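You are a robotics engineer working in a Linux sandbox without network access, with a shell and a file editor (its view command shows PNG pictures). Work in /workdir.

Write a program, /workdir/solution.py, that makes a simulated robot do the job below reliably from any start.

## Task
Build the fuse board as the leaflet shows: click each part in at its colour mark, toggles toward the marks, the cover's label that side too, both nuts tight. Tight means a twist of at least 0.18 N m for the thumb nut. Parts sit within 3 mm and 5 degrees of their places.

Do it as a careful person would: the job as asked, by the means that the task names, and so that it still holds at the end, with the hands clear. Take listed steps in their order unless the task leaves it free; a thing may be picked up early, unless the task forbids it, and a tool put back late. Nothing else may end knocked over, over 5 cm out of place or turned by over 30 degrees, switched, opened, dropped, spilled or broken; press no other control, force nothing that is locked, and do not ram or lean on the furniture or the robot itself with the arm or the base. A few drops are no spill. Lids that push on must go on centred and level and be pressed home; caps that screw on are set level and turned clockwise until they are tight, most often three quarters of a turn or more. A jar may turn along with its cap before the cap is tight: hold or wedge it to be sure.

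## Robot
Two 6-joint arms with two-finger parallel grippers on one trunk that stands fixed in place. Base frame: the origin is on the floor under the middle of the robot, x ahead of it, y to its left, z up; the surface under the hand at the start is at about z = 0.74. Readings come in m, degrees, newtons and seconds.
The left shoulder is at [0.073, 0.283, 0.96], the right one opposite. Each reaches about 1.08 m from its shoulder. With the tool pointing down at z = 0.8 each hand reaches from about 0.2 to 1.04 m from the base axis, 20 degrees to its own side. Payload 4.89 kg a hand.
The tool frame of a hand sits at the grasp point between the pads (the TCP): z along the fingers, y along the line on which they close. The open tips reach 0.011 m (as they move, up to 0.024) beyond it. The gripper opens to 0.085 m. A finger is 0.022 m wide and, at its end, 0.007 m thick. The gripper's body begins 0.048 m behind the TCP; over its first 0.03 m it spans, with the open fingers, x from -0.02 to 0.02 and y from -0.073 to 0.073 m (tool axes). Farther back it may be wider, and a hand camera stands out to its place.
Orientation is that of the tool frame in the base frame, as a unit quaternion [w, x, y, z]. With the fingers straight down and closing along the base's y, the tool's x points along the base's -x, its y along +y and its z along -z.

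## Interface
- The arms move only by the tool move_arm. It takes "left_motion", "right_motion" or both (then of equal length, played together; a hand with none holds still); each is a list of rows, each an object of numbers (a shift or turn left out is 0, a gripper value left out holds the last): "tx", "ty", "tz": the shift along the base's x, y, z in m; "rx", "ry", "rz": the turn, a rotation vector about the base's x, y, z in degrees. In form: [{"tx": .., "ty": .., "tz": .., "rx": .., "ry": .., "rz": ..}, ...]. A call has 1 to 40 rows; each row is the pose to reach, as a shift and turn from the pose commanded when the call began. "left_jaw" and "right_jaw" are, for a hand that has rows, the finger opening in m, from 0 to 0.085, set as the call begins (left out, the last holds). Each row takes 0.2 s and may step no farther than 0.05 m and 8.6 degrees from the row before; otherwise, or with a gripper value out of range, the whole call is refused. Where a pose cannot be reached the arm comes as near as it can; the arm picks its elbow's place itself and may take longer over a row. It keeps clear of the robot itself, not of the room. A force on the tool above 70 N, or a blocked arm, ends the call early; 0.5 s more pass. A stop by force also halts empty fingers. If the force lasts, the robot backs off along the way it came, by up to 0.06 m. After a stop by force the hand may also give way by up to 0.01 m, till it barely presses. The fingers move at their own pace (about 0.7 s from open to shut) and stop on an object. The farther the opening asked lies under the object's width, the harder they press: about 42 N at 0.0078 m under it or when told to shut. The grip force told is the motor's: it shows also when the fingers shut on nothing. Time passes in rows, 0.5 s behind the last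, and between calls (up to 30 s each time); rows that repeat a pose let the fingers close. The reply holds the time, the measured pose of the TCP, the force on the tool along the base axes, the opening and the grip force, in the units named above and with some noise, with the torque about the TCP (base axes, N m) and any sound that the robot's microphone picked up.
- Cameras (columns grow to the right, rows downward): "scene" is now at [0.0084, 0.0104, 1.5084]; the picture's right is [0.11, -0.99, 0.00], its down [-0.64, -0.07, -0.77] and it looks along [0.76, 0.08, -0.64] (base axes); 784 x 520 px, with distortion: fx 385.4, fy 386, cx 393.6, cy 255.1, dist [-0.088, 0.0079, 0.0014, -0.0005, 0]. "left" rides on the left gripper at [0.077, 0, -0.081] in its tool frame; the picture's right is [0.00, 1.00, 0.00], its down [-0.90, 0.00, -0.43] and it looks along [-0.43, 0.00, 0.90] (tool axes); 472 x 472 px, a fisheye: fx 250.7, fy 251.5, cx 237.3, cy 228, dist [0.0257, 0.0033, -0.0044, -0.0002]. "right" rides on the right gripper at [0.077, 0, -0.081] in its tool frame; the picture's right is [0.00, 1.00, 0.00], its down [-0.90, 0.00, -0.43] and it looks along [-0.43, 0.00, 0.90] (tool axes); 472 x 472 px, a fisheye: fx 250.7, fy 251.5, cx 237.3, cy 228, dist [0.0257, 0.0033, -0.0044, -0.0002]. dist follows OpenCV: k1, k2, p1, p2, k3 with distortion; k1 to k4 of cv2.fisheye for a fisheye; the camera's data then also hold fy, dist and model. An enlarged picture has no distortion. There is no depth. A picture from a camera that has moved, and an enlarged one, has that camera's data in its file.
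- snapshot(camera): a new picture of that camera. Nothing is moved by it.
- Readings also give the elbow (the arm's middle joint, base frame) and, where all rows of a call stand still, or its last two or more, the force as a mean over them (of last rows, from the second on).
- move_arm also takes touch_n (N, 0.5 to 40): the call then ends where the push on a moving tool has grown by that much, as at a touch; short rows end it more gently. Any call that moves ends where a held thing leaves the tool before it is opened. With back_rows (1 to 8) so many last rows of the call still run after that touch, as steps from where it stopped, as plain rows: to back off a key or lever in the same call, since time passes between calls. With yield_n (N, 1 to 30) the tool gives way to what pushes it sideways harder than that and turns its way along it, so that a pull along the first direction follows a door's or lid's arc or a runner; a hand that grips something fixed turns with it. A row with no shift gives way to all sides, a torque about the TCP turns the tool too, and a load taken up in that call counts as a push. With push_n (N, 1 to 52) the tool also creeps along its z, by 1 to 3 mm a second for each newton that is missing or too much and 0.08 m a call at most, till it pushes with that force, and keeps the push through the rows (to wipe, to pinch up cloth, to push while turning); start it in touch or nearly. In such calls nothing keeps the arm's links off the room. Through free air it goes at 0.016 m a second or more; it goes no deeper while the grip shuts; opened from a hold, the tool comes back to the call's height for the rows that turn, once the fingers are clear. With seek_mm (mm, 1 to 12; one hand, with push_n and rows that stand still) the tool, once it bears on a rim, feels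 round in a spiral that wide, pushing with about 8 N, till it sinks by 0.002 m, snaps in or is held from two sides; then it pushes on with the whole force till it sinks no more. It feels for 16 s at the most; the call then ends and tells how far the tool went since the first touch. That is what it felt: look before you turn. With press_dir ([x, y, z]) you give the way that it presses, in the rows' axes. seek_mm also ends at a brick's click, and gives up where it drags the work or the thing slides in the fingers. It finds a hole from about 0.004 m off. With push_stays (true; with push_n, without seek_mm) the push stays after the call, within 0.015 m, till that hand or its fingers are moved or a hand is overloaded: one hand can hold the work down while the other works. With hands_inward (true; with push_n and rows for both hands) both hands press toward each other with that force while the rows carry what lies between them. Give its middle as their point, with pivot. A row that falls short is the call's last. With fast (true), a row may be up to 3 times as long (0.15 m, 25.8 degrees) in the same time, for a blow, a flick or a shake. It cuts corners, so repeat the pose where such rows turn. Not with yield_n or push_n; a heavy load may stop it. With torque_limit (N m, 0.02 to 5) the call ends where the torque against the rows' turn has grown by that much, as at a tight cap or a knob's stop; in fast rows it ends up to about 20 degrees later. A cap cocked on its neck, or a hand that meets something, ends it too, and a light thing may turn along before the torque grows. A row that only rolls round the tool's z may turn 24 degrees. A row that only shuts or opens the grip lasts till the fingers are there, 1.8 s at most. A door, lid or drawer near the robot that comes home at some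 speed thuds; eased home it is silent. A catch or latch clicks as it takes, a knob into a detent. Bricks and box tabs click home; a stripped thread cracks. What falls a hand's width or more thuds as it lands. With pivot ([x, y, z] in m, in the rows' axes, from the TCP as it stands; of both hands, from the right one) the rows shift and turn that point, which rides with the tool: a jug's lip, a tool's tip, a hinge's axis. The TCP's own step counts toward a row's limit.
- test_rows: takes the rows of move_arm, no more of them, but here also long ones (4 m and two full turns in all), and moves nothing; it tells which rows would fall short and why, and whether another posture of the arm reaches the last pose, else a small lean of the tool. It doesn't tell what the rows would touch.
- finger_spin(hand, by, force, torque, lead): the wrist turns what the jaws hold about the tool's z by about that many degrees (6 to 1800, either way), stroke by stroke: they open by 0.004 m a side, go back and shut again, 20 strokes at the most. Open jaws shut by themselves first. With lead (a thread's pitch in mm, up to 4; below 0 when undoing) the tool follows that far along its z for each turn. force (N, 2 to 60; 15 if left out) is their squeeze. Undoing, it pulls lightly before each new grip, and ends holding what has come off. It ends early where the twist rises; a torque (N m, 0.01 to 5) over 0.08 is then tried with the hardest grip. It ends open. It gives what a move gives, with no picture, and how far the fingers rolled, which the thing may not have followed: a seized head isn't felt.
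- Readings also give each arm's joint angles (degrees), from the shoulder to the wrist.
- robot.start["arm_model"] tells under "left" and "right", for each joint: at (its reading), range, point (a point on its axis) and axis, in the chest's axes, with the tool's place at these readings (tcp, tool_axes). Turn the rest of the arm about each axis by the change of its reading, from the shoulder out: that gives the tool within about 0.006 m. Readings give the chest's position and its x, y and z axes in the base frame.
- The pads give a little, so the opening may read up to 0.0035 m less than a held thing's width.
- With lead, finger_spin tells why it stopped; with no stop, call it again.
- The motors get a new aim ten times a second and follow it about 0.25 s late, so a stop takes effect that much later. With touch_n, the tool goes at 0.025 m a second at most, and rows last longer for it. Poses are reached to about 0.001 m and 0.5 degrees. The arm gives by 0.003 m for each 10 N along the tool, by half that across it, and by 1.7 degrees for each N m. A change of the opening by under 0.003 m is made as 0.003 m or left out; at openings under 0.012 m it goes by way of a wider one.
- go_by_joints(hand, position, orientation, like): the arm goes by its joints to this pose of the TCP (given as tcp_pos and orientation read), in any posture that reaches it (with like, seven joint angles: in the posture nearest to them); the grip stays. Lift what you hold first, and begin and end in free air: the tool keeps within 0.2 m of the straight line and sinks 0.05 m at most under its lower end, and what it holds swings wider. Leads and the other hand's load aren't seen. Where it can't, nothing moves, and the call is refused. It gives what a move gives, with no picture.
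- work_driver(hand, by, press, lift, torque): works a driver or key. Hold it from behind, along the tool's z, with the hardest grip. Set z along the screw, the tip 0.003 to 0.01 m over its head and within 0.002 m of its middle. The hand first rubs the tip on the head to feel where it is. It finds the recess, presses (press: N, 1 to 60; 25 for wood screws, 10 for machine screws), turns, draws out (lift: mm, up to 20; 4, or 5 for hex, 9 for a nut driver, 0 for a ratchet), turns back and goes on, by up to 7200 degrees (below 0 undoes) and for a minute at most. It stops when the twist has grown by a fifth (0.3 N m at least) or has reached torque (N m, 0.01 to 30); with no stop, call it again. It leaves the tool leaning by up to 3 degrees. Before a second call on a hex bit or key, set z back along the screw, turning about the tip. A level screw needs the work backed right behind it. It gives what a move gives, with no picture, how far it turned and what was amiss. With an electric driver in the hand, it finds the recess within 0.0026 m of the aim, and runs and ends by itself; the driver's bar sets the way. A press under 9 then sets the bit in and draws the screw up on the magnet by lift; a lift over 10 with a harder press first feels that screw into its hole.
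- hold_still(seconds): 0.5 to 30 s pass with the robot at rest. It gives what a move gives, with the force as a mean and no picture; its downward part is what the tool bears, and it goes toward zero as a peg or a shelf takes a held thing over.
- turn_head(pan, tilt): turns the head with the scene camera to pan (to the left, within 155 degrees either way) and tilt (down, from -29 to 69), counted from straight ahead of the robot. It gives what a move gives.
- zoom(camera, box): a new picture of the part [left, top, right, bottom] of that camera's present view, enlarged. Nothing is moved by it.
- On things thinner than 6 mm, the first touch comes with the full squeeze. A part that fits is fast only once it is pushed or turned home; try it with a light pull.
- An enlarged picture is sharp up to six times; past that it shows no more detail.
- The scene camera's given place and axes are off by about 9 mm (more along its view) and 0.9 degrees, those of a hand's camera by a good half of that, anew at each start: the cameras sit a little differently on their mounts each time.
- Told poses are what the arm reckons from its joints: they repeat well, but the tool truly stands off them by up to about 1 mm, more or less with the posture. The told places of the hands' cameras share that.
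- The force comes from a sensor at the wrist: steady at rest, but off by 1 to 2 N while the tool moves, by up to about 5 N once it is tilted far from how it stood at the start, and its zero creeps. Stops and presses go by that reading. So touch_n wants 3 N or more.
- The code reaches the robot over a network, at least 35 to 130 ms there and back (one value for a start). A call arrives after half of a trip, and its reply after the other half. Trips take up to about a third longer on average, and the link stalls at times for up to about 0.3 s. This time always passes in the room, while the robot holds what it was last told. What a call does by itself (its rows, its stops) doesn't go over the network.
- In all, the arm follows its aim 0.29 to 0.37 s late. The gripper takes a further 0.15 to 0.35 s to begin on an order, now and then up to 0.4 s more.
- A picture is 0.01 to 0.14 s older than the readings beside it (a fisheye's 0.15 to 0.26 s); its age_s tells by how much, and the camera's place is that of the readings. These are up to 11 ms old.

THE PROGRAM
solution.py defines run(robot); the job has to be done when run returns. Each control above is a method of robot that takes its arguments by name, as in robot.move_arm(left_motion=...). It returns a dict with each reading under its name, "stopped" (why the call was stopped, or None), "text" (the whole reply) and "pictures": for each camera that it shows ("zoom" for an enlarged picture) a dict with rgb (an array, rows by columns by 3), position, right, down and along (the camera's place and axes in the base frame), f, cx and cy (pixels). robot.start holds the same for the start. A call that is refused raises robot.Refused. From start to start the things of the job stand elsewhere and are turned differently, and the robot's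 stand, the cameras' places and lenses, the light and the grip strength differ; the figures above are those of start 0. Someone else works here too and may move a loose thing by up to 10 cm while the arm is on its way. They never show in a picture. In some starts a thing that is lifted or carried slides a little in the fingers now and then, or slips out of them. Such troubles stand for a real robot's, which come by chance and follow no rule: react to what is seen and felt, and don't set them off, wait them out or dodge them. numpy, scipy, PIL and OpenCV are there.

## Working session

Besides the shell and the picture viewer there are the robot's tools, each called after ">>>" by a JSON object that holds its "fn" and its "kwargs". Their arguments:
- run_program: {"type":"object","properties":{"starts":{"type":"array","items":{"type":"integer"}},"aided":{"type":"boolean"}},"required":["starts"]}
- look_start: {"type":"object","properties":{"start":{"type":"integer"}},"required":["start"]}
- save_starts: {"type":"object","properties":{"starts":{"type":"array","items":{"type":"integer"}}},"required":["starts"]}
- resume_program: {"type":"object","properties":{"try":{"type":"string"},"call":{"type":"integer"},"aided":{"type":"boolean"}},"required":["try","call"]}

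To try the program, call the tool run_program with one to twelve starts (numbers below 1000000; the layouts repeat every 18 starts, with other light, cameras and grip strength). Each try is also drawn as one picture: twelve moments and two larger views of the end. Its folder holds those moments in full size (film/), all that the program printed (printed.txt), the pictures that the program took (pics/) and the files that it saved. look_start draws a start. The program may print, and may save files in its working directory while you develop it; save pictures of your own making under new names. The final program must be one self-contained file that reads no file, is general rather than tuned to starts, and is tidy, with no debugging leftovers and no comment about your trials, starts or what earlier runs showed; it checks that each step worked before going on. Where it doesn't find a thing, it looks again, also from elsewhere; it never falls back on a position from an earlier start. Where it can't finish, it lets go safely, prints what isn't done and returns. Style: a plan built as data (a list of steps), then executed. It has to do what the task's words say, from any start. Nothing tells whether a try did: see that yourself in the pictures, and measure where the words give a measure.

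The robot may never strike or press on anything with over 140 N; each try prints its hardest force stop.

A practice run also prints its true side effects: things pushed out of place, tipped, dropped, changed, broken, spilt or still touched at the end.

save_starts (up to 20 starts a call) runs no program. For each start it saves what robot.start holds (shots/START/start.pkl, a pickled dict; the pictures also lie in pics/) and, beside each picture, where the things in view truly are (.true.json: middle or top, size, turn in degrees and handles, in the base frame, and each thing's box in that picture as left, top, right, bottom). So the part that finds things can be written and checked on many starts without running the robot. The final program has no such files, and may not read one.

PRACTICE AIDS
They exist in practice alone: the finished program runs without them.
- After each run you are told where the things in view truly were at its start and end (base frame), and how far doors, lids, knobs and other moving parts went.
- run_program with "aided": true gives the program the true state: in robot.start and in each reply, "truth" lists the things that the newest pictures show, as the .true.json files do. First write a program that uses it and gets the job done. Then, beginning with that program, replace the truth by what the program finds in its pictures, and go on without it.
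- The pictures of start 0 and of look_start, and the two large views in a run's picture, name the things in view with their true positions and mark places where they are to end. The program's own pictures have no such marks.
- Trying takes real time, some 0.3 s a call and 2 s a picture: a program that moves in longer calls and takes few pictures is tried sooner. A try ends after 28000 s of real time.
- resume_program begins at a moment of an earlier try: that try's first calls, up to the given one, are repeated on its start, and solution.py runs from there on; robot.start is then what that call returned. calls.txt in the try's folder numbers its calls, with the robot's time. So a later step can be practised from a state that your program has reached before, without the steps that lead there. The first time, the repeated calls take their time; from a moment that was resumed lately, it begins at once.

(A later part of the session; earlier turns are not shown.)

```bash
cd /workdir && cat src/30_vision.py
```

```text
# ---------------------------------------------------------------- pictures

NO_PICTURE = (255, 0, 255)          # fills what no picture shows


def colour_labels(rgb):
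    """One of COLOURS for each pixel of a picture that is scaled so that lit white is 1."""
    hue, saturation, value = cv2.split(cv2.cvtColor(np.ascontiguousarray(rgb, np.float32), cv2.COLOR_RGB2HSV))
    labels = np.where(value > 0.58, WHITE, GREY).astype(np.uint8)
    cool = (hue > 190) & (hue < 250)
    labels[cool & (saturation > 0.13)] = TABLE
    labels[(value < 0.1) | ((value < 0.24) & (labels != TABLE))] = BLACK
    strong = (saturation > 0.36) & (saturation * value > 0.1)
    for low, high, colour in ((0, 11, RED), (335, 360, RED), (11, 34, ORANGE), (34, 70, YELLOW), (80, 175, GREEN)):
        labels[strong & (hue >= low) & (hue <= high)] = colour
    labels[cool & (saturation > 0.44) & (saturation * value > 0.25 - 0.2 * saturation)] = BLUE
    labels[strong & (abs(hue - 300) < 20)] = HIDDEN
    return labels


class Camera:
    """What is learnt of a camera: how it truly sits on its mount, and how it renders white."""

    def __init__(self):
        self.mount = np.eye(4)
        self.white = None


class View:
    """An enlarged (pinhole) picture. `blinds` are boxes known to hide what lies behind them."""

    def __init__(self, picture, camera, blinds=None):
        self.rgb = cv2.GaussianBlur(np.asarray(picture["rgb"], np.float32), (0, 0), 0.8)
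        self.told, self.camera = told_camera_pose(picture), camera
        self.f, self.centre = picture["f"], np.array([picture["cx"], picture["cy"]]) - 0.4
        self.size = np.array(self.rgb.shape[1::-1])
        self.blinds = Boxes.join([]) if blinds is None else blinds

    def behind(self, boxes):
        """The same view with more blinds."""
        view = copy.copy(self)
        view.blinds = Boxes.join([self.blinds, boxes])
        return view

    @property
    def T(self):
        return self.told @ self.camera.mount

    @property
    def eye(self):
        return self.T[:3, 3]

    def project(self, points):
        local = apply(inv(self.T), points)
        return self.centre + self.f * local[..., :2] / np.maximum(local[..., 2:], 1e-4)

    def shows(self, points, border=1.0):
        """Which points (n, 3) lie in the picture and before the blinds."""
        pixels = self.project(points)
        shown = ((pixels >= border) & (pixels <= self.size - 1 - border)).all(1)
        if len(self.blinds) and shown.any():
            shown[shown] = self.blinds.entries(self.eye, points[shown] - self.eye).min(0) > 1
        return shown

    def sample(self, pixels):
        """Colours at a grid (n, m, 2) of pixels, scaled so that lit white is 1."""
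        pixels = pixels.astype(np.float32)
        rgb = cv2.remap(self.rgb, pixels[..., 0], pixels[..., 1], cv2.INTER_LINEAR, borderValue=NO_PICTURE)
        return rgb / self.camera.white

    def labels(self, points):
        """The colours seen at a grid (n, m, 3) of points."""
        return colour_labels(self.sample(self.project(points)))


def stitch(tiles):
    """One picture from enlarged pictures that a camera took without moving."""
    f = np.median([tile["f"] for tile in tiles])
    low = np.min([-np.array([t["cx"], t["cy"]]) / t["f"] for t in tiles], 0)
    high = np.max([(np.shape(t["rgb"])[1::-1] - np.array([t["cx"], t["cy"]])) / t["f"] for t in tiles], 0)
    size, centre = np.int32((high - low) * f), -low * f
    rgb = np.full((size[1], size[0], 3), NO_PICTURE, np.uint8)
    for tile in sorted(tiles, key=lambda t: t["f"]):
        scale = f / tile["f"]
        offset = centre - 0.4 - scale * (np.array([tile["cx"], tile["cy"]]) - 0.4)
        cv2.warpAffine(np.ascontiguousarray(tile["rgb"], np.uint8), np.c_[scale * np.eye(2), offset], rgb.shape[1::-1],
                       rgb, cv2.INTER_LINEAR, cv2.BORDER_TRANSPARENT)
    return dict(tiles[0], rgb=rgb, f=f, cx=centre[0], cy=centre[1])


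def raw_pixels(lens, points):
    """Where points (in a camera's frame) lie in its plain, distorted picture."""
    angle = np.arctan2(np.linalg.norm(points[:, :2], axis=1), points[:, 2])
    k = lens["dist"]
    if len(k) == 4:
        radius = angle * np.polyval([k[3], k[2], k[1], k[0], 1], angle ** 2)
    else:
        radius = np.tan(angle) * np.polyval([k[4], k[1], k[0], 1], np.tan(angle) ** 2)
    return unit(points[:, :2]) * radius[:, None] * lens["f"] + (lens["cx"], lens["cy"])


def told_camera_pose(picture):
    u, _, vt = np.linalg.svd(np.array([picture[k] for k in ("right", "down", "along")], float).T)
    return pose(picture["position"], u @ vt)


# ---------------------------------------------------------------- fitting a shape to the edges in pictures

# Edge points (in the thing's frame), the pixels where they were found, the picture's normals there,
# their weights (per pixel of miss, in metres) and how many points were looked for.
Matches = namedtuple("Matches", "view point pixel normal weight index sought")


def match_edges(shape, T, view, span):
    """Look for the visible edges of the thing at T, up to `span` metres to either side."""
    e, eye = shape.edges, apply(inv(T), view.eye)
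    distance = np.linalg.norm(eye - e.point, axis=1)
    sight = (eye - e.point) / distance[:, None]
    facing = dots(e.faces, sight[:, None])
    scale = view.f / apply(inv(view.T) @ T, shape.middle)[2]
    reach = float(np.clip(span * scale, 2, 30))
    wide = (facing * e.depths * scale > 1.2 * reach + 1) & (facing > 0.1)
    crease = ~e.flat & (facing > 0).all(1)
    usable = np.where(e.flat, facing[:, 0] > 0.25, wide.any(1)) & (abs(dots(e.way, sight)) < 0.95)

    # A rounded edge shows its outline a little inside the corner.
    corner = e.faces.sum(1)
    side = unit(np.cross(e.way, sight))
    out = np.where((e.flat | (facing[:, 0] > facing[:, 1]))[:, None], e.faces[:, 1], e.faces[:, 0])
    side *= np.sign(dots(side, out))[:, None]
    bulge = np.where((crease & wide.all(1))[:, None], unit(corner), side)
    point = e.point + np.where(e.flat[:, None], 0, shape.rounding * (bulge - corner))

    k = np.nonzero(usable)[0]
    probe = e.point[k] + 0.3 * MM * np.where(e.flat[k, None], e.faces[k, 0], corner[k])
    k = k[shape.solid.entries(eye, probe - eye).min(0) > 1]
    k = k[view.shows(apply(T, point[k]), reach + 3)]
    if not len(k):
        return Matches(view, point[k], np.zeros((0, 2)), np.zeros((0, 2)), np.zeros(0), k, k)
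    pixel = view.project(apply(T, point[k]))
    along = unit(view.project(apply(T, point[k] + MM * e.way[k])) - pixel)
    normal = along[:, ::-1] * (-1, 1)
    normal *= np.sign(dots(normal, view.project(apply(T, point[k] + MM * side[k])) - pixel))[:, None]

    steps = np.arange(-reach - 3, reach + 3.01, 0.5)
    line = pixel[:, None] + steps[:, None] * normal[:, None]
    rgb = sum(view.sample(line + o * along[:, None]) for o in (-1.5, 0, 1.5)) / 3
    slope = np.linalg.norm(rgb[:, 7:-5] - rgb[:, 5:-7], axis=2)
    steps = steps[6:-6]
    inside = LIKENESS[e.colour[k, None], colour_labels(rgb)[:, :-12]] > 0
    score = slope * np.where(inside, 1, 0.3) * np.exp(-0.5 * (steps / reach) ** 2)
    score[:, 1:-1] *= (slope[:, 1:-1] >= slope[:, :-2]) & (slope[:, 1:-1] >= slope[:, 2:])
    best = score[:, 1:-1].argmax(1) + 1
    rows = np.arange(len(k))
    near = np.clip(best[:, None] + np.arange(-3, 4), 0, len(steps) - 1)
    peak = np.maximum(slope[rows[:, None], near] - 0.6 * slope[rows, best][:, None], 0) + 1e-9
    pixel = pixel + normal * ((peak * steps[near]).sum(1) / peak.sum(1))[:, None]
    weight = np.where(crease & wide.all(1), 0.5, 1)[k] / scale
    found = score[rows, best] > 0.015
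    return Matches(view, point[k][found], pixel[found], normal[found], weight[found], k[found], k)


def misses(m, T):
    """How far (m) the matched edge points of the thing at T lie from where they were found."""
    return dots(m.view.project(apply(T, m.point)) - m.pixel, m.normal) * m.weight


# How far a thing may lie off a guess: shifts (m) and turns (radians) along three axes.
ON_TABLE = np.array([0.01, 0.01, 0.0005, 0.004, 0.004, 0.2])
IN_FINGERS = np.array([0.002, 0.0005, 0.002, 0.004, 0.03, 0.004])
ANYHOW = np.array([0.01, 0.01, 0.01, 0.2, 0.2, 0.2])
EDGE_NOISE = 0.0005

Fit = namedtuple("Fit", "T support count")


def fit(shape, guess, views, spans, loose, axes=None):
    """Refine a pose on the edges in the views, searching over ever smaller spans (mm).

    `support` is the share of the `count` visible edge points that were found where they belong.
    """
    pivot, x, T = pose(apply(guess, shape.middle), axes), np.zeros(6), guess
    for span in spans:
        found = [match_edges(shape, T, view, span * MM) for view in views]
        for _ in range(4):
            miss = np.concatenate([misses(m, T) for m in found])
            slopes = np.concatenate([miss_slopes(m, T, pivot) for m in found])
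            weight = 1 / (1 + (miss / (0.3 * span * MM)) ** 2) / EDGE_NOISE ** 2
            x = x - np.linalg.solve(slopes.T * weight @ slopes + np.diag(loose ** -2),
                                    slopes.T @ (weight * miss) + x / loose ** 2)
            T = pivot @ twist(x) @ inv(pivot) @ guess
    near = sum((abs(misses(m, T)) < np.maximum(0.8 * m.weight, 0.3 * MM)).sum() for m in found)
    count = sum(len(m.sought) for m in found)
    return Fit(T, near / max(count, 1), count)


def miss_slopes(m, T, pivot):
    """How the misses change with shifts along, and turns about, the axes of `pivot`."""
    points, camera = apply(T, m.point), m.view.T
    local = apply(inv(camera), points)
    across = np.c_[m.normal, -dots(m.normal, local[:, :2]) / local[:, 2]] * (m.view.f * m.weight / local[:, 2])[:, None]
    across = across @ camera[:3, :3].T
    return np.c_[across @ pivot[:3, :3], np.cross(points - pivot[:3, 3], across) @ pivot[:3, :3]]


def calibrate(shape, sightings, guess, loose, noise=EDGE_NOISE):
    """Find the mount of one camera, and the pose of a thing, from pairs of a view and the pose it seems to show."""
    camera, x = sightings[0][0].camera, np.zeros(12)
    spread = np.r_[loose, [0.007] * 3, [0.012] * 3]

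    def settle(x):
        camera.mount = twist(x[6:] * spread[6:])
        return guess @ twist(x[:6] * spread[:6])

    def residuals(x):
        T = settle(x)
        miss = np.concatenate([misses(m, T) for m in found])
        return np.r_[np.sign(miss) * np.sqrt(np.log1p((miss / scale) ** 2)) * scale / noise, x]

    found = [match_edges(shape, T, view, MM) for view, T in sightings]
    for scale in (0.05, 0.5 * MM, 0.3 * MM):
        x = least_squares(residuals, x, max_nfev=12).x
        T = settle(x)
        found = [match_edges(shape, T, view, 1.2 * MM) for view, _ in sightings]
    return fit(shape, T, [view for view, _ in sightings], (1,), loose)


# ---------------------------------------------------------------- finding a shape by its colours

def sight_grid(view, centre, radius, count):
    """Rays from the eye through a square grid round `centre`, and the labels seen along them."""
    ahead = unit(centre - view.eye)
    side = unit(np.cross(ahead, view.T[:3, 1]))
    steps = np.linspace(-radius, radius, count)
    points = centre + steps[:, None, None] * np.cross(ahead, side) + steps[None, :, None] * side
    return (points - view.eye).reshape(-1, 3), view.labels(points)


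# How well a thing's colours agree with a picture (-1 to 1), the share of it that is in sight, and
# the pixels' labels where it should show each of its colours.
Agreement = namedtuple("Agreement", "match shown labels")


def colour_match(shape, T, view):
    rays, labels = sight_grid(view, apply(T, shape.middle), 1.15 * shape.radius, 90)
    expected, depth = shape.colours_seen(T, view.eye, rays)
    labels, body = labels.ravel(), np.nonzero(expected >= 0)[0]
    shown = body[(depth[body] < view.blinds.entries(view.eye, rays[body]).min(0, initial=np.inf)) & (labels[body] != HIDDEN)]
    return Agreement(LIKENESS[expected[shown], labels[shown]].sum() / max(len(shown), 1), len(shown) / max(len(body), 1),
                     {colour: labels[shown][expected[shown] == colour] for colour in set(shape.colours)})


Spot = namedtuple("Spot", "worth match T")


def spot(shape, stances, view, place, margin):
    """Find the thing within `margin` of a place on a level surface, in one of some stances.

    A stance is a pose with the thing's middle over the origin. `worth` is the area (m2) that it explains.
    """
    cell = shape.radius / 17
    half, extra = 20, int(np.ceil(margin / cell))
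    centre = place + Z * np.mean([apply(T, shape.middle)[2] for T in stances])
    rays, labels = sight_grid(view, centre, (half + extra) * cell, 2 * (half + extra) + 1)
    if len(view.blinds):
        labels[(view.blinds.entries(view.eye, rays).min(0) < 1).reshape(labels.shape)] = HIDDEN
    rays = rays.reshape(*labels.shape, 3)
    inner = rays[extra:len(rays) - extra, extra:len(rays) - extra].reshape(-1, 3)
    evidence = {c: LIKENESS[c][labels] for c in set(shape.colours)}
    own = (np.max(list(evidence.values()), 0) > 0.5).astype(np.float32)
    best = Spot(-np.inf, -1, None)
    for stance in stances:
        middle = apply(stance, shape.middle)
        T = shift(*(centre - middle)) @ stance
        expected = shape.colours_seen(T, view.eye, inner)[0].reshape(2 * half + 1, -1)
        body = (expected >= 0).astype(np.float32)
        score = sum(cv2.matchTemplate(e, (expected == c).astype(np.float32), cv2.TM_CCORR) for c, e in evidence.items())
        score -= 0.3 * cv2.matchTemplate(own, cv2.dilate(body, np.ones((5, 5))) - body, cv2.TM_CCORR)
        row, column = np.unravel_index(score.argmax(), score.shape)
        if score[row, column] * cell ** 2 > best.worth:
            ray = rays[row + half, column + half]
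            found = view.eye + ray * (place[2] + middle[2] - view.eye[2]) / ray[2]
            best = Spot(score[row, column] * cell ** 2, score[row, column] / body.sum(), shift(*(found - middle)) @ stance)
    return best


def turned_about(rests, step):
    return [turn(Z, angle) @ rest for rest in rests for angle in np.arange(0, 360, step)]


def stance_of(shape, T, height):
    """The pose T brought over the origin, from a surface at that height."""
    return shift(*-(apply(T, shape.middle) * (1, 1, 0) + height * Z)) @ T


def spot_finely(shape, guess, view, height, margin=0.01):
    """As `spot`, close to a guess on a surface at that height."""
    stances = [turn(Z, angle) @ stance_of(shape, guess, height) for angle in range(-9, 10, 3)]
    return spot(shape, stances, view, np.r_[apply(guess, shape.middle)[:2], height], margin)


class Plan:
    """A view redrawn as seen from above, for things that lie at the height z."""

    def __init__(self, view, low, high, z, cell):
        xs, ys = (np.arange(low[k], high[k], cell) for k in (0, 1))
        self.points = np.stack(np.broadcast_arrays(xs[:, None], ys[None], z), 2)
        self.cell, self.labels = cell, view.labels(self.points)
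        for corners in view.blinds.corners().reshape(-1, 8, 3):
            if (apply(inv(view.T), corners)[:, 2] > 0.02).any() and corners[:, 2].min() < view.eye[2] - 0.02:
                drop = np.minimum(corners[:, 2:] - view.eye[2], -0.002)
                shadow = (view.eye + (corners - view.eye) * (z - view.eye[2]) / drop)[:, :2]
                hull = cv2.convexHull(np.int32(np.clip((shadow - low[:2])[:, ::-1] / cell, -3e4, 3e4)))
                cv2.fillConvexPoly(self.labels, hull, HIDDEN)

    def blobs(self, colour, least):
        """The points of each patch of that colour with at least that area (m2), the largest first."""
        mask = (LIKENESS[colour] > 0.5)[self.labels].astype(np.uint8)
        mask = cv2.morphologyEx(mask, cv2.MORPH_OPEN, np.ones((3, 3)))
        count, index, stats, _ = cv2.connectedComponentsWithStats(mask)
        areas = stats[:, cv2.CC_STAT_AREA] * self.cell ** 2
        return [self.points[index == k] for k in np.argsort(-areas) if k > 0 and areas[k] > least]
```

```bash
cd /workdir && cat src/40_arm.py src/45_rig.py src/50_survey.py
```

```text
# ---------------------------------------------------------------- the arms

DOWN = pose(axes=np.diag([-1.0, 1.0, -1.0]))
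HAND_CAMERA = pose((0.077, 0, -0.081), np.array([(0, 1, 0), (-0.9024, 0, -0.4308), (-0.4308, 0, 0.9024)]).T)
WIDEST = 0.085


def tip_reach(opening):
    """How far the finger tips reach beyond the TCP: the fingers swing on links."""
    return np.sqrt(0.05715 ** 2 - (opening / 2 - 0.005) ** 2) - 0.0328


@functools.lru_cache(256)
def gripper_boxes(opening):
    """The gripper in its tool frame; the first two boxes are the pads."""
    g, tip = opening / 2 / MM, tip_reach(opening) / MM
    finger = [(11, g, g + 7, tip - 37.5, tip), (7, g + 7, g + 13.5, tip - 37.5, tip - 6),
              (15, g, g + 31, tip - 60, tip - 37.5), (19.5, g / 2, g + 12, -84, tip - 55),
              (14, g + 12, max(g + 33, 66), -93, tip - 55)]
    spans = [(-x, x, s * y0, s * y1, z0, z1) for x, y0, y1, z0, z1 in finger for s in (-1, 1)]
    return Boxes.from_mm(spans + [(-20, 20, -42, 42, -100, -48), (-38, 38, -38, 38, -190, -100),
                                  (-53, -28, -19, 19, -118, -81), (35, 97, -17, 17, -125, -75)])


class Arm:
    """Kinematics of one arm, elbow up. Joints: pan, shoulder, elbow and the three of the wrist."""

    def __init__(self, model, chest):
        point, axis = np.array(model["point"]), np.array(model["axis"])
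        self.side = np.sign(axis[0][2])
        self.base = point[0] + chest
        self.upper, self.fore = (np.linalg.norm(np.cross(point[b] - point[a], axis[1])) for a, b in ((1, 3), (3, 4)))
        self.aside = (point[5] - point[0]) @ axis[1]
        self.wrist = abs((point[6] - point[5]) @ axis[5])
        self.tool = abs((np.array(model["tcp"]) - point[5]) @ axis[6])
        self.limits = np.delete(np.array(model["range"]), 2, 0) + (2, -2)
        self.limits[2, 0] = 14          # short of a straight elbow
        self.limits[4] = 25, 155        # and of the wrist's dead points

    def _frames(self, q):
        pan = shift(*self.base) @ turn(Z, self.side * q[0])
        upper = pan @ turn(Y, q[1])
        fore = upper @ shift(z=self.upper) @ turn(Y, q[2])
        wrist = fore @ shift(z=self.fore) @ turn(Y, -q[3])
        tool = (wrist @ shift(self.wrist, self.aside) @ turn(X, -self.side * (q[4] - 90))
                @ turn(Z, -self.side * q[5]) @ DOWN @ shift(z=self.tool))
        return upper, fore, wrist, tool

    def tool_pose(self, q):
        return self._frames(q)[3]

    def joints(self, T):
        """The joint angles that put the tool at T, or None."""
        x, y, z = T[:3, 3] - self.tool * T[:3, 2] - self.base
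        if np.hypot(x, y) < abs(self.aside) + 0.1:
            return None
        pan = np.arctan2(y, x) - np.arcsin(self.aside / np.hypot(x, y))
        M = (turn(Z, -np.degrees(pan)) @ T @ DOWN)[:3, :3]
        pitch, lean, roll = np.arctan2(M[0, 2], M[2, 2]), np.arcsin(np.clip(-M[1, 2], -1, 1)), np.arctan2(M[1, 0], M[1, 1])
        out = x * np.cos(pan) + y * np.sin(pan) - self.wrist * np.cos(pitch)
        up = z + self.wrist * np.sin(pitch)
        cosine = (out ** 2 + up ** 2 - self.upper ** 2 - self.fore ** 2) / (2 * self.upper * self.fore)
        if abs(cosine) > 1:
            return None
        elbow = np.arccos(cosine)
        shoulder = np.arctan2(out, up) - np.arctan2(self.fore * np.sin(elbow), self.upper + self.fore * cosine)
        q = np.degrees([self.side * pan, shoulder, elbow, shoulder + elbow - pitch,
                        np.pi / 2 - self.side * lean, -self.side * roll])
        return q if ((q > self.limits[:, 0]) & (q < self.limits[:, 1])).all() else None

    def links(self, q):
        """Boxes round the arm's links, from the wrist inward."""
        upper, fore, wrist, tool = self._frames(q)
        s, aside = self.side, self.aside / MM
        return Boxes.join([
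            Boxes.from_mm([(-40, 40, -40, 40, -self.tool / MM - 58, -190)]).at(tool),
            Boxes.from_mm([(-58, self.wrist / MM, aside - 40, aside + 40, -40, 40),
                           (-42, 42, -50 * s, aside, -42, 42)]).at(wrist),
            Boxes.from_mm([(-45, 45, -38 * s, 52 * s, 0, self.fore / MM)]).at(fore),
            Boxes.from_mm([(-60, 60, 0, 210 * s, -60, self.upper / MM + 60)]).at(upper)])


# ---------------------------------------------------------------- the robot's readings, pictures and moves

ROW_KEYS, ROW_SHIFT, ROW_TURN = ("tx", "ty", "tz", "rx", "ry", "rz"), 0.048, 8.4


def spaced(start, poses, step=ROW_SHIFT):
    """Rows from `start` along a path of poses, as long as the robot allows them."""
    def length(A, B):
        distance, angle = apart(A, B)
        return max(distance / step, angle / ROW_TURN)

    fine = [start]
    for goal in poses:
        origin, count = fine[-1], int(4 * length(fine[-1], goal)) + 1
        fine += [between(origin, goal, (k + 1) / count) for k in range(count)]
    rows = [start]
    for here, following in zip(fine, fine[1:]):
        if length(rows[-1], following) > 1:
            rows.append(here)
    return rows[1:] + fine[-1:]


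class Rig:
    def __init__(self, robot):
        self.robot, self.state = robot, dict(robot.start)
        self.arms = {hand: Arm(robot.start["arm_model"][hand], np.array(robot.start["chest position"])) for hand in HANDS}
        self.lenses = dict(robot.start["pictures"])
        self.cameras = {name: Camera() for name in self.lenses}

    def call(self, control, **arguments):
        reply = getattr(self.robot, control)(**arguments)
        self.state.update(reply, heard=reply.get("heard"))
        return reply

    def tool(self, hand):
        w, x, y, z = self.state[hand + "_orientation"]
        return pose(self.state[hand + "_tcp_pos"], Rotation.from_quat([x, y, z, w]).as_matrix())

    def joints(self, hand):
        return np.delete(self.state[hand + "_joint angles"], 2)

    def opening(self, hand):
        return self.state[hand + "_opening"]

    def force(self, hand):
        return np.array(self.state[hand + "_ft_force"])

    def body(self, hand):
        return Boxes.join([gripper_boxes(self.opening(hand)).at(self.tool(hand)), self.arms[hand].links(self.joints(hand))])

    def follow(self, hand, poses, step=ROW_SHIFT, rest=1, **options):
        """Take the tool along a path and let it rest there for some rows; returns why it was stopped, or None."""
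        base = self.tool(hand)
        rows = spaced(base, poses, step)
        rows += rows[-1:] * rest
        while rows:
            batch = list(itertools.takewhile(lambda T: apart(base, T)[1] < 170, rows[:40]))
            motion = [np.r_[T[:3, 3] - base[:3, 3], np.degrees(rotvec(T @ inv(base)))] for T in batch]
            motion = [dict(zip(ROW_KEYS, row.round(5).tolist())) for row in motion]
            stopped = self.call("move_arm", **{hand + "_motion": motion}, **options)["stopped"]
            if stopped:
                return stopped
            base, rows = batch[-1], rows[len(batch):]
        return None

    def move(self, hand, poses, within=0.002, **options):
        """As `follow`, where anything but arriving is a setback."""
        for way in (poses, poses[-1:], poses[-1:]):
            stopped = self.follow(hand, way, **options)
            distance, angle = apart(self.tool(hand), poses[-1])
            if stopped or distance > 0.02:
                break
            if distance < within and angle < 0.5 + within / MM / 2:
                return
        if stopped or distance > 0.004 or angle > 2.5:
            raise Setback(f"the {hand} hand did not arrive ({stopped or 'out of reach'})")

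    def set_jaws(self, hand, opening):
        self.follow(hand, [self.tool(hand)], rest=0, **{hand + "_jaw": float(np.clip(opening, 0, WIDEST))})

    def turn_head(self, pan, tilt):
        self.call("turn_head", pan=float(pan), tilt=float(tilt))
        self.lenses["scene"] = self.call("snapshot", camera="scene")["pictures"]["scene"]

    def camera_pose(self, name):
        told = self.tool(name) @ HAND_CAMERA if name in HANDS else told_camera_pose(self.lenses[name])
        return told @ self.cameras[name].mount

    def look(self, name, points=None, detail=np.inf):
        """A view of some points (or of all there is), with about `detail` metres to a pixel."""
        lens = self.lenses[name]
        size = np.array(np.shape(lens["rgb"])[1::-1])
        low, high, f = -0.55 * size / lens["f"], 0.55 * size / lens["f"], 0
        if points is not None:
            local = apply(inv(self.camera_pose(name)), points)
            flat = np.clip(local[:, :2] / np.maximum(local[:, 2:], 0.01), low, high)
            low, high = flat.min(0) - 0.02, flat.max(0) + 0.02
            f = min(np.linalg.norm(local.mean(0)) / detail, 5 * lens["f"])
        counts = np.maximum(np.ceil((high - low) * f / size - 0.25), 1).astype(int)
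        half = 0.52 * size * ((high - low) / counts / size).max()
        tiles = []
        for index in itertools.product(*map(range, counts)):
            centre = low + (high - low) * (np.array(index) + 0.5) / counts
            grid = np.stack(np.meshgrid(*np.linspace(centre - half, centre + half, 5).T, [1], indexing="ij"), 3)
            u, v = raw_pixels(lens, grid.reshape(-1, 3)).T.reshape(2, 5, 5)
            first = np.clip((u[0].max(), v[:, 0].max()), 0, size - 12)
            last = np.clip((u[-1].min() + 1, v[:, -1].min() + 1), first + 12, size)
            tiles.append(self.call("zoom", camera=name, box=np.r_[first, last].astype(int).tolist())["pictures"]["zoom"])
        return View(stitch(tiles), self.cameras[name], Boxes.join(self.body(hand) for hand in HANDS))

    def path(self, hand, goal, carried, obstacles):
        """A free way to `goal` that is nowhere lower than its ends, or None.

        The tool turns as it does when the joints go straight there; `carried` is what rides with it.
        """
        arm, start = self.arms[hand], self.tool(hand)
        first, last = self.joints(hand), arm.joints(goal)
        if last is None:
            return None
        count = int(max(abs(last - first).max() / 6, apart(start, goal)[0] / 0.03)) + 2
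        floor = min(carried.at(T).lowest() for T in (start, goal))
        for hump, pull in ((0, 0), (0.06, 0), (0.03, 0.1), (0.15, 0.1), (0.1, 0.25), (0.3, 0.25)):
            poses = []
            for share in np.arange(1, count) / count:
                T = arm.tool_pose(first + share * (last - first))
                bulge = np.sin(np.pi * share) ** 0.7 * (hump * Z + pull * unit((arm.base - T[:3, 3]) * (1, 1, 0)))
                for position in (between(start, goal, share)[:3, 3], T[:3, 3]):
                    there = pose(position + bulge, T[:3, :3])
                    there = raised(there, max(0, floor - carried.at(there).lowest()))
                    q = arm.joints(there)
                    if q is not None and Boxes.join([carried.at(there), arm.links(q)]).clears(obstacles):
                        poses.append(there)
                        break
                else:
                    break
            else:
                return poses + [goal]
        return None


# ---------------------------------------------------------------- what stands on the table

def guess_white(view):
    rgb = view.rgb.reshape(-1, 3)
    dimmest = rgb.min(1)
    return np.median(rgb[dimmest >= np.percentile(dimmest, 98.5)], 0)


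def board_white(view, board):
    """The colour of the board's floor round its marks."""
    xs = np.arange(-90, 91, 3) * MM
    floor = np.stack(np.broadcast_arrays(xs[None], np.array([[-38], [-34], [-61]]) * MM, FLOOR * MM), 2)
    rgb = (view.sample(view.project(apply(board, floor))) * view.camera.white).reshape(-1, 3)
    return np.median(rgb[rgb.sum(1) >= np.percentile(rgb.sum(1), 60)], 0)


class Table:
    """The table's top (a frame in its middle, x away from the robot) and the room round it."""

    LEAFLET_WIDTH, LEAFLET_LENGTH, LEAFLET_LEAN = 418, 300, 28

    def __init__(self, view, z):
        patches = Plan(view, (0.1, -1.3), (1.7, 1.3), z, 0.004).blobs(TABLE, 0.2)
        if not patches:
            raise Setback("no table in sight")
        corners = cv2.boxPoints(cv2.minAreaRect(np.float32(patches[0][:, :2])))
        self.T = shift(*corners.mean(0), z) @ turn(Z, (heading(corners[1] - corners[0]) + 45) % 90 - 45)
        self.z, self.half = z, abs(apply(inv(self.T), patches[0])[:, :2]).max(0)
        x, y = self.half / MM
        walls = Boxes.from_mm([(x, x + 300, -y - 300, y + 300, -700, 1500), (-x, x, -y - 400, -y - 120, -700, 1500),
                               (-x, x, y + 120, y + 400, -700, 1500)])
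        self.leaflet = self._leaflet(view)
        self.room = Boxes.join([walls.at(self.T), self.leaflet])

    def _leaflet(self, view):
        """The leaflet is found as the outline that has the table's colour outside it and nowhere inside."""
        w, lean = self.LEAFLET_WIDTH / 2, turn(Y, self.LEAFLET_LEAN)
        is_table = colour_labels(view.rgb / view.camera.white) == TABLE

        def outline(by):
            foot = [(0, y, -by) for y in np.linspace(10 - w, w - 10, 20)]
            sides = [(0, sign * (w + by), up) for sign in (-1, 1) for up in np.linspace(10, 90, 8)]
            return apply(lean, np.array(foot + sides) * MM)

        def count(points, places):
            pixels = np.clip(view.project(apply(self.T, points + places[:, None])).round(), 0, view.size - 1).astype(int)
            return is_table[pixels[..., 1], pixels[..., 0]].sum(1)

        centre, middle, score = np.array([self.half[0] / 2, 0, 0]), 0, 0
        for step, reach, angles in ((12 * MM, (16, 40), range(-20, 21, 4)), (2 * MM, (8, 8), range(-3, 4))):
            places = centre + step * np.array([(i, j, 0) for i in range(-reach[0], reach[0] + 1)
                                               for j in range(-reach[1], reach[1] + 1)])
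            band, angles = 1.5 * step / MM + 3, middle + np.array(angles)
            scores = np.array([count(apply(turn(Z, a), outline(band)), places)
                               - 3 * count(apply(turn(Z, a), outline(-band)), places) for a in angles])
            score = scores.max()
            rows, columns = np.nonzero(scores == score)
            middle, centre = np.median(angles[rows]), np.median(places[columns], 0)
        if score < 12:
            raise Setback("no leaflet in sight")
        sheet = Boxes.from_mm([(0, 100, -w, w, 0, self.LEAFLET_LENGTH)])
        return sheet.at(self.T @ shift(*centre) @ turn(Z, middle) @ lean)

    def inset(self, points):
        """How far inside the table's edges points lie."""
        return (self.half - abs(apply(inv(self.T), points)[..., :2])).min(-1)

    def corners(self):
        return apply(self.T, [(a * self.half[0], b * self.half[1], 0) for a in (-1, 1) for b in (-1, 1)])

    def plan(self, view, above):
        corners = self.corners()
        plan = Plan(view, corners.min(0), corners.max(0), self.z + above, 0.0015)
        plan.labels[self.inset(plan.points) < 0.004] = HIDDEN
        return plan


def find_board(view, table):
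    """The board's pose, from its red mark and the rest of its colours."""
    best = None
    bare = copy.copy(view)
    bare.blinds = table.leaflet
    for blob in table.plan(bare, FLOOR * MM).blobs(RED, 150e-6):
        red = np.r_[blob.mean(0)[:2], table.z]
        marks = np.array([(x + d * w / 3, -51, FLOOR) for x, w, _ in RAIL_MARKS for d in (-1, 0, 1)]) * MM
        poses = [shift(*red) @ turn(Z, a) @ shift(-marks[1, 0], -marks[1, 1]) for a in range(0, 360, 2)]
        seen = view.labels(np.array([apply(T, marks) for T in poses]))
        hits = (LIKENESS[np.repeat([colour for _, _, colour in RAIL_MARKS], 3), seen] > 0.5).sum(1)
        if hits.max() >= 15:
            T = poses[int(np.median(np.nonzero(hits == hits.max())[0]))]
            found = fit(BOARD, T, [view], (6, 4, 3, 2, 1.5), ON_TABLE * (1, 1, 20, 3, 3, 1))
            if best is None or found.support > best.support:
                best = found
    if best is None or best.support < 0.4:
        raise Setback("no board in sight")
    return best.T


class Thing:
    """A part of some kind at the pose T."""

    def __init__(self, kind, T):
        self.kind, self.T = kind, T

    @property
    def middle(self):
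        return apply(self.T, self.kind.shape.middle)

    @property
    def boxes(self):
        return (self.kind.shape.hull if self.kind is COVER else self.kind.shape.solid).at(self.T)


Sighting = namedtuple("Sighting", "score thing")


def tells(kind, labels):
    """Whether the labels seen where a part should show its telling colour are of that colour, and of no other."""
    others = np.isin(labels, [colour for colour in (RED, GREEN, BLUE) if colour != kind.colour])
    return len(labels) >= 30 and (LIKENESS[kind.colour, labels] > 0.5).mean() > 0.3 and others.mean() < 0.08


def judge(kind, guess, view, spans, loose=ON_TABLE):
    """Fit a part near a guess, read either way round; it scores up to 1 by its edges and colours."""
    best = Sighting(0, Thing(kind, guess))
    for reading in kind.readings:
        found = fit(kind.shape, guess @ reading, [view], spans, loose)
        match, shown, labels = colour_match(kind.shape, found.T, view)
        score = (found.support + match) / 2
        if shown > 0.5 and found.count >= 20 and min(found.support, match) > 0.45 and tells(kind, labels[kind.colour]):
            best = max(best, Sighting(score, Thing(kind, found.T)), key=lambda s: s.score)
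    return best


def sightings_at(blob, kind, view, table):
    """What a patch of a part's telling colour may be: that part in its two likeliest rests."""
    place, size = np.r_[blob.mean(0)[:2], table.z], np.ptp(blob[:, :2], axis=0).max()
    if kind is COVER and size < 0.05:
        return []
    margin = 0.7 * kind.shape.radius + size / 4
    spots = sorted((spot(kind.shape, turned_about([rest], 15), view, place, margin) for rest in kind.rests),
                   key=lambda s: -s.match)
    spans = (12, 7, 4, 2.5, 1.5) if kind is COVER else (4, 2.5, 1.5)
    return [judge(kind, spot_finely(kind.shape, s.T, view, table.z).T, view, spans)
            for s in spots[:3] if s.match > max(0.3, spots[0].match - 0.2)]


def find_parts(view, table, wanted, within=np.inf):
    """Look on the table for parts of the wanted kinds (a list, with repeats).

    What is known already belongs among the view's blinds. Only what lies `within` so far of the
    point under the camera is looked at.
    """
    wanted, found = list(wanted), []
    for least_score in (0.7, 0.6):
        for kind in [kind for kind in KINDS if kind in wanted]:
            blobs = [blob for blob in table.plan(view, 0.015).blobs(kind.colour, 100e-6)
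                     if np.linalg.norm((blob.mean(0) - view.eye)[:2]) < within]
            sightings = [s for blob in blobs[:10] for s in sightings_at(blob, kind, view, table)]
            for score, thing in sorted(sightings, key=lambda s: -s.score):
                alone = thing.boxes.grown(-3 * MM).clears(view.blinds)
                if kind in wanted and score > least_score and alone and table.inset(thing.middle) > -0.005:
                    wanted.remove(kind)
                    found.append(thing)
                    view = view.behind(thing.boxes.grown(MM))
    return found
```

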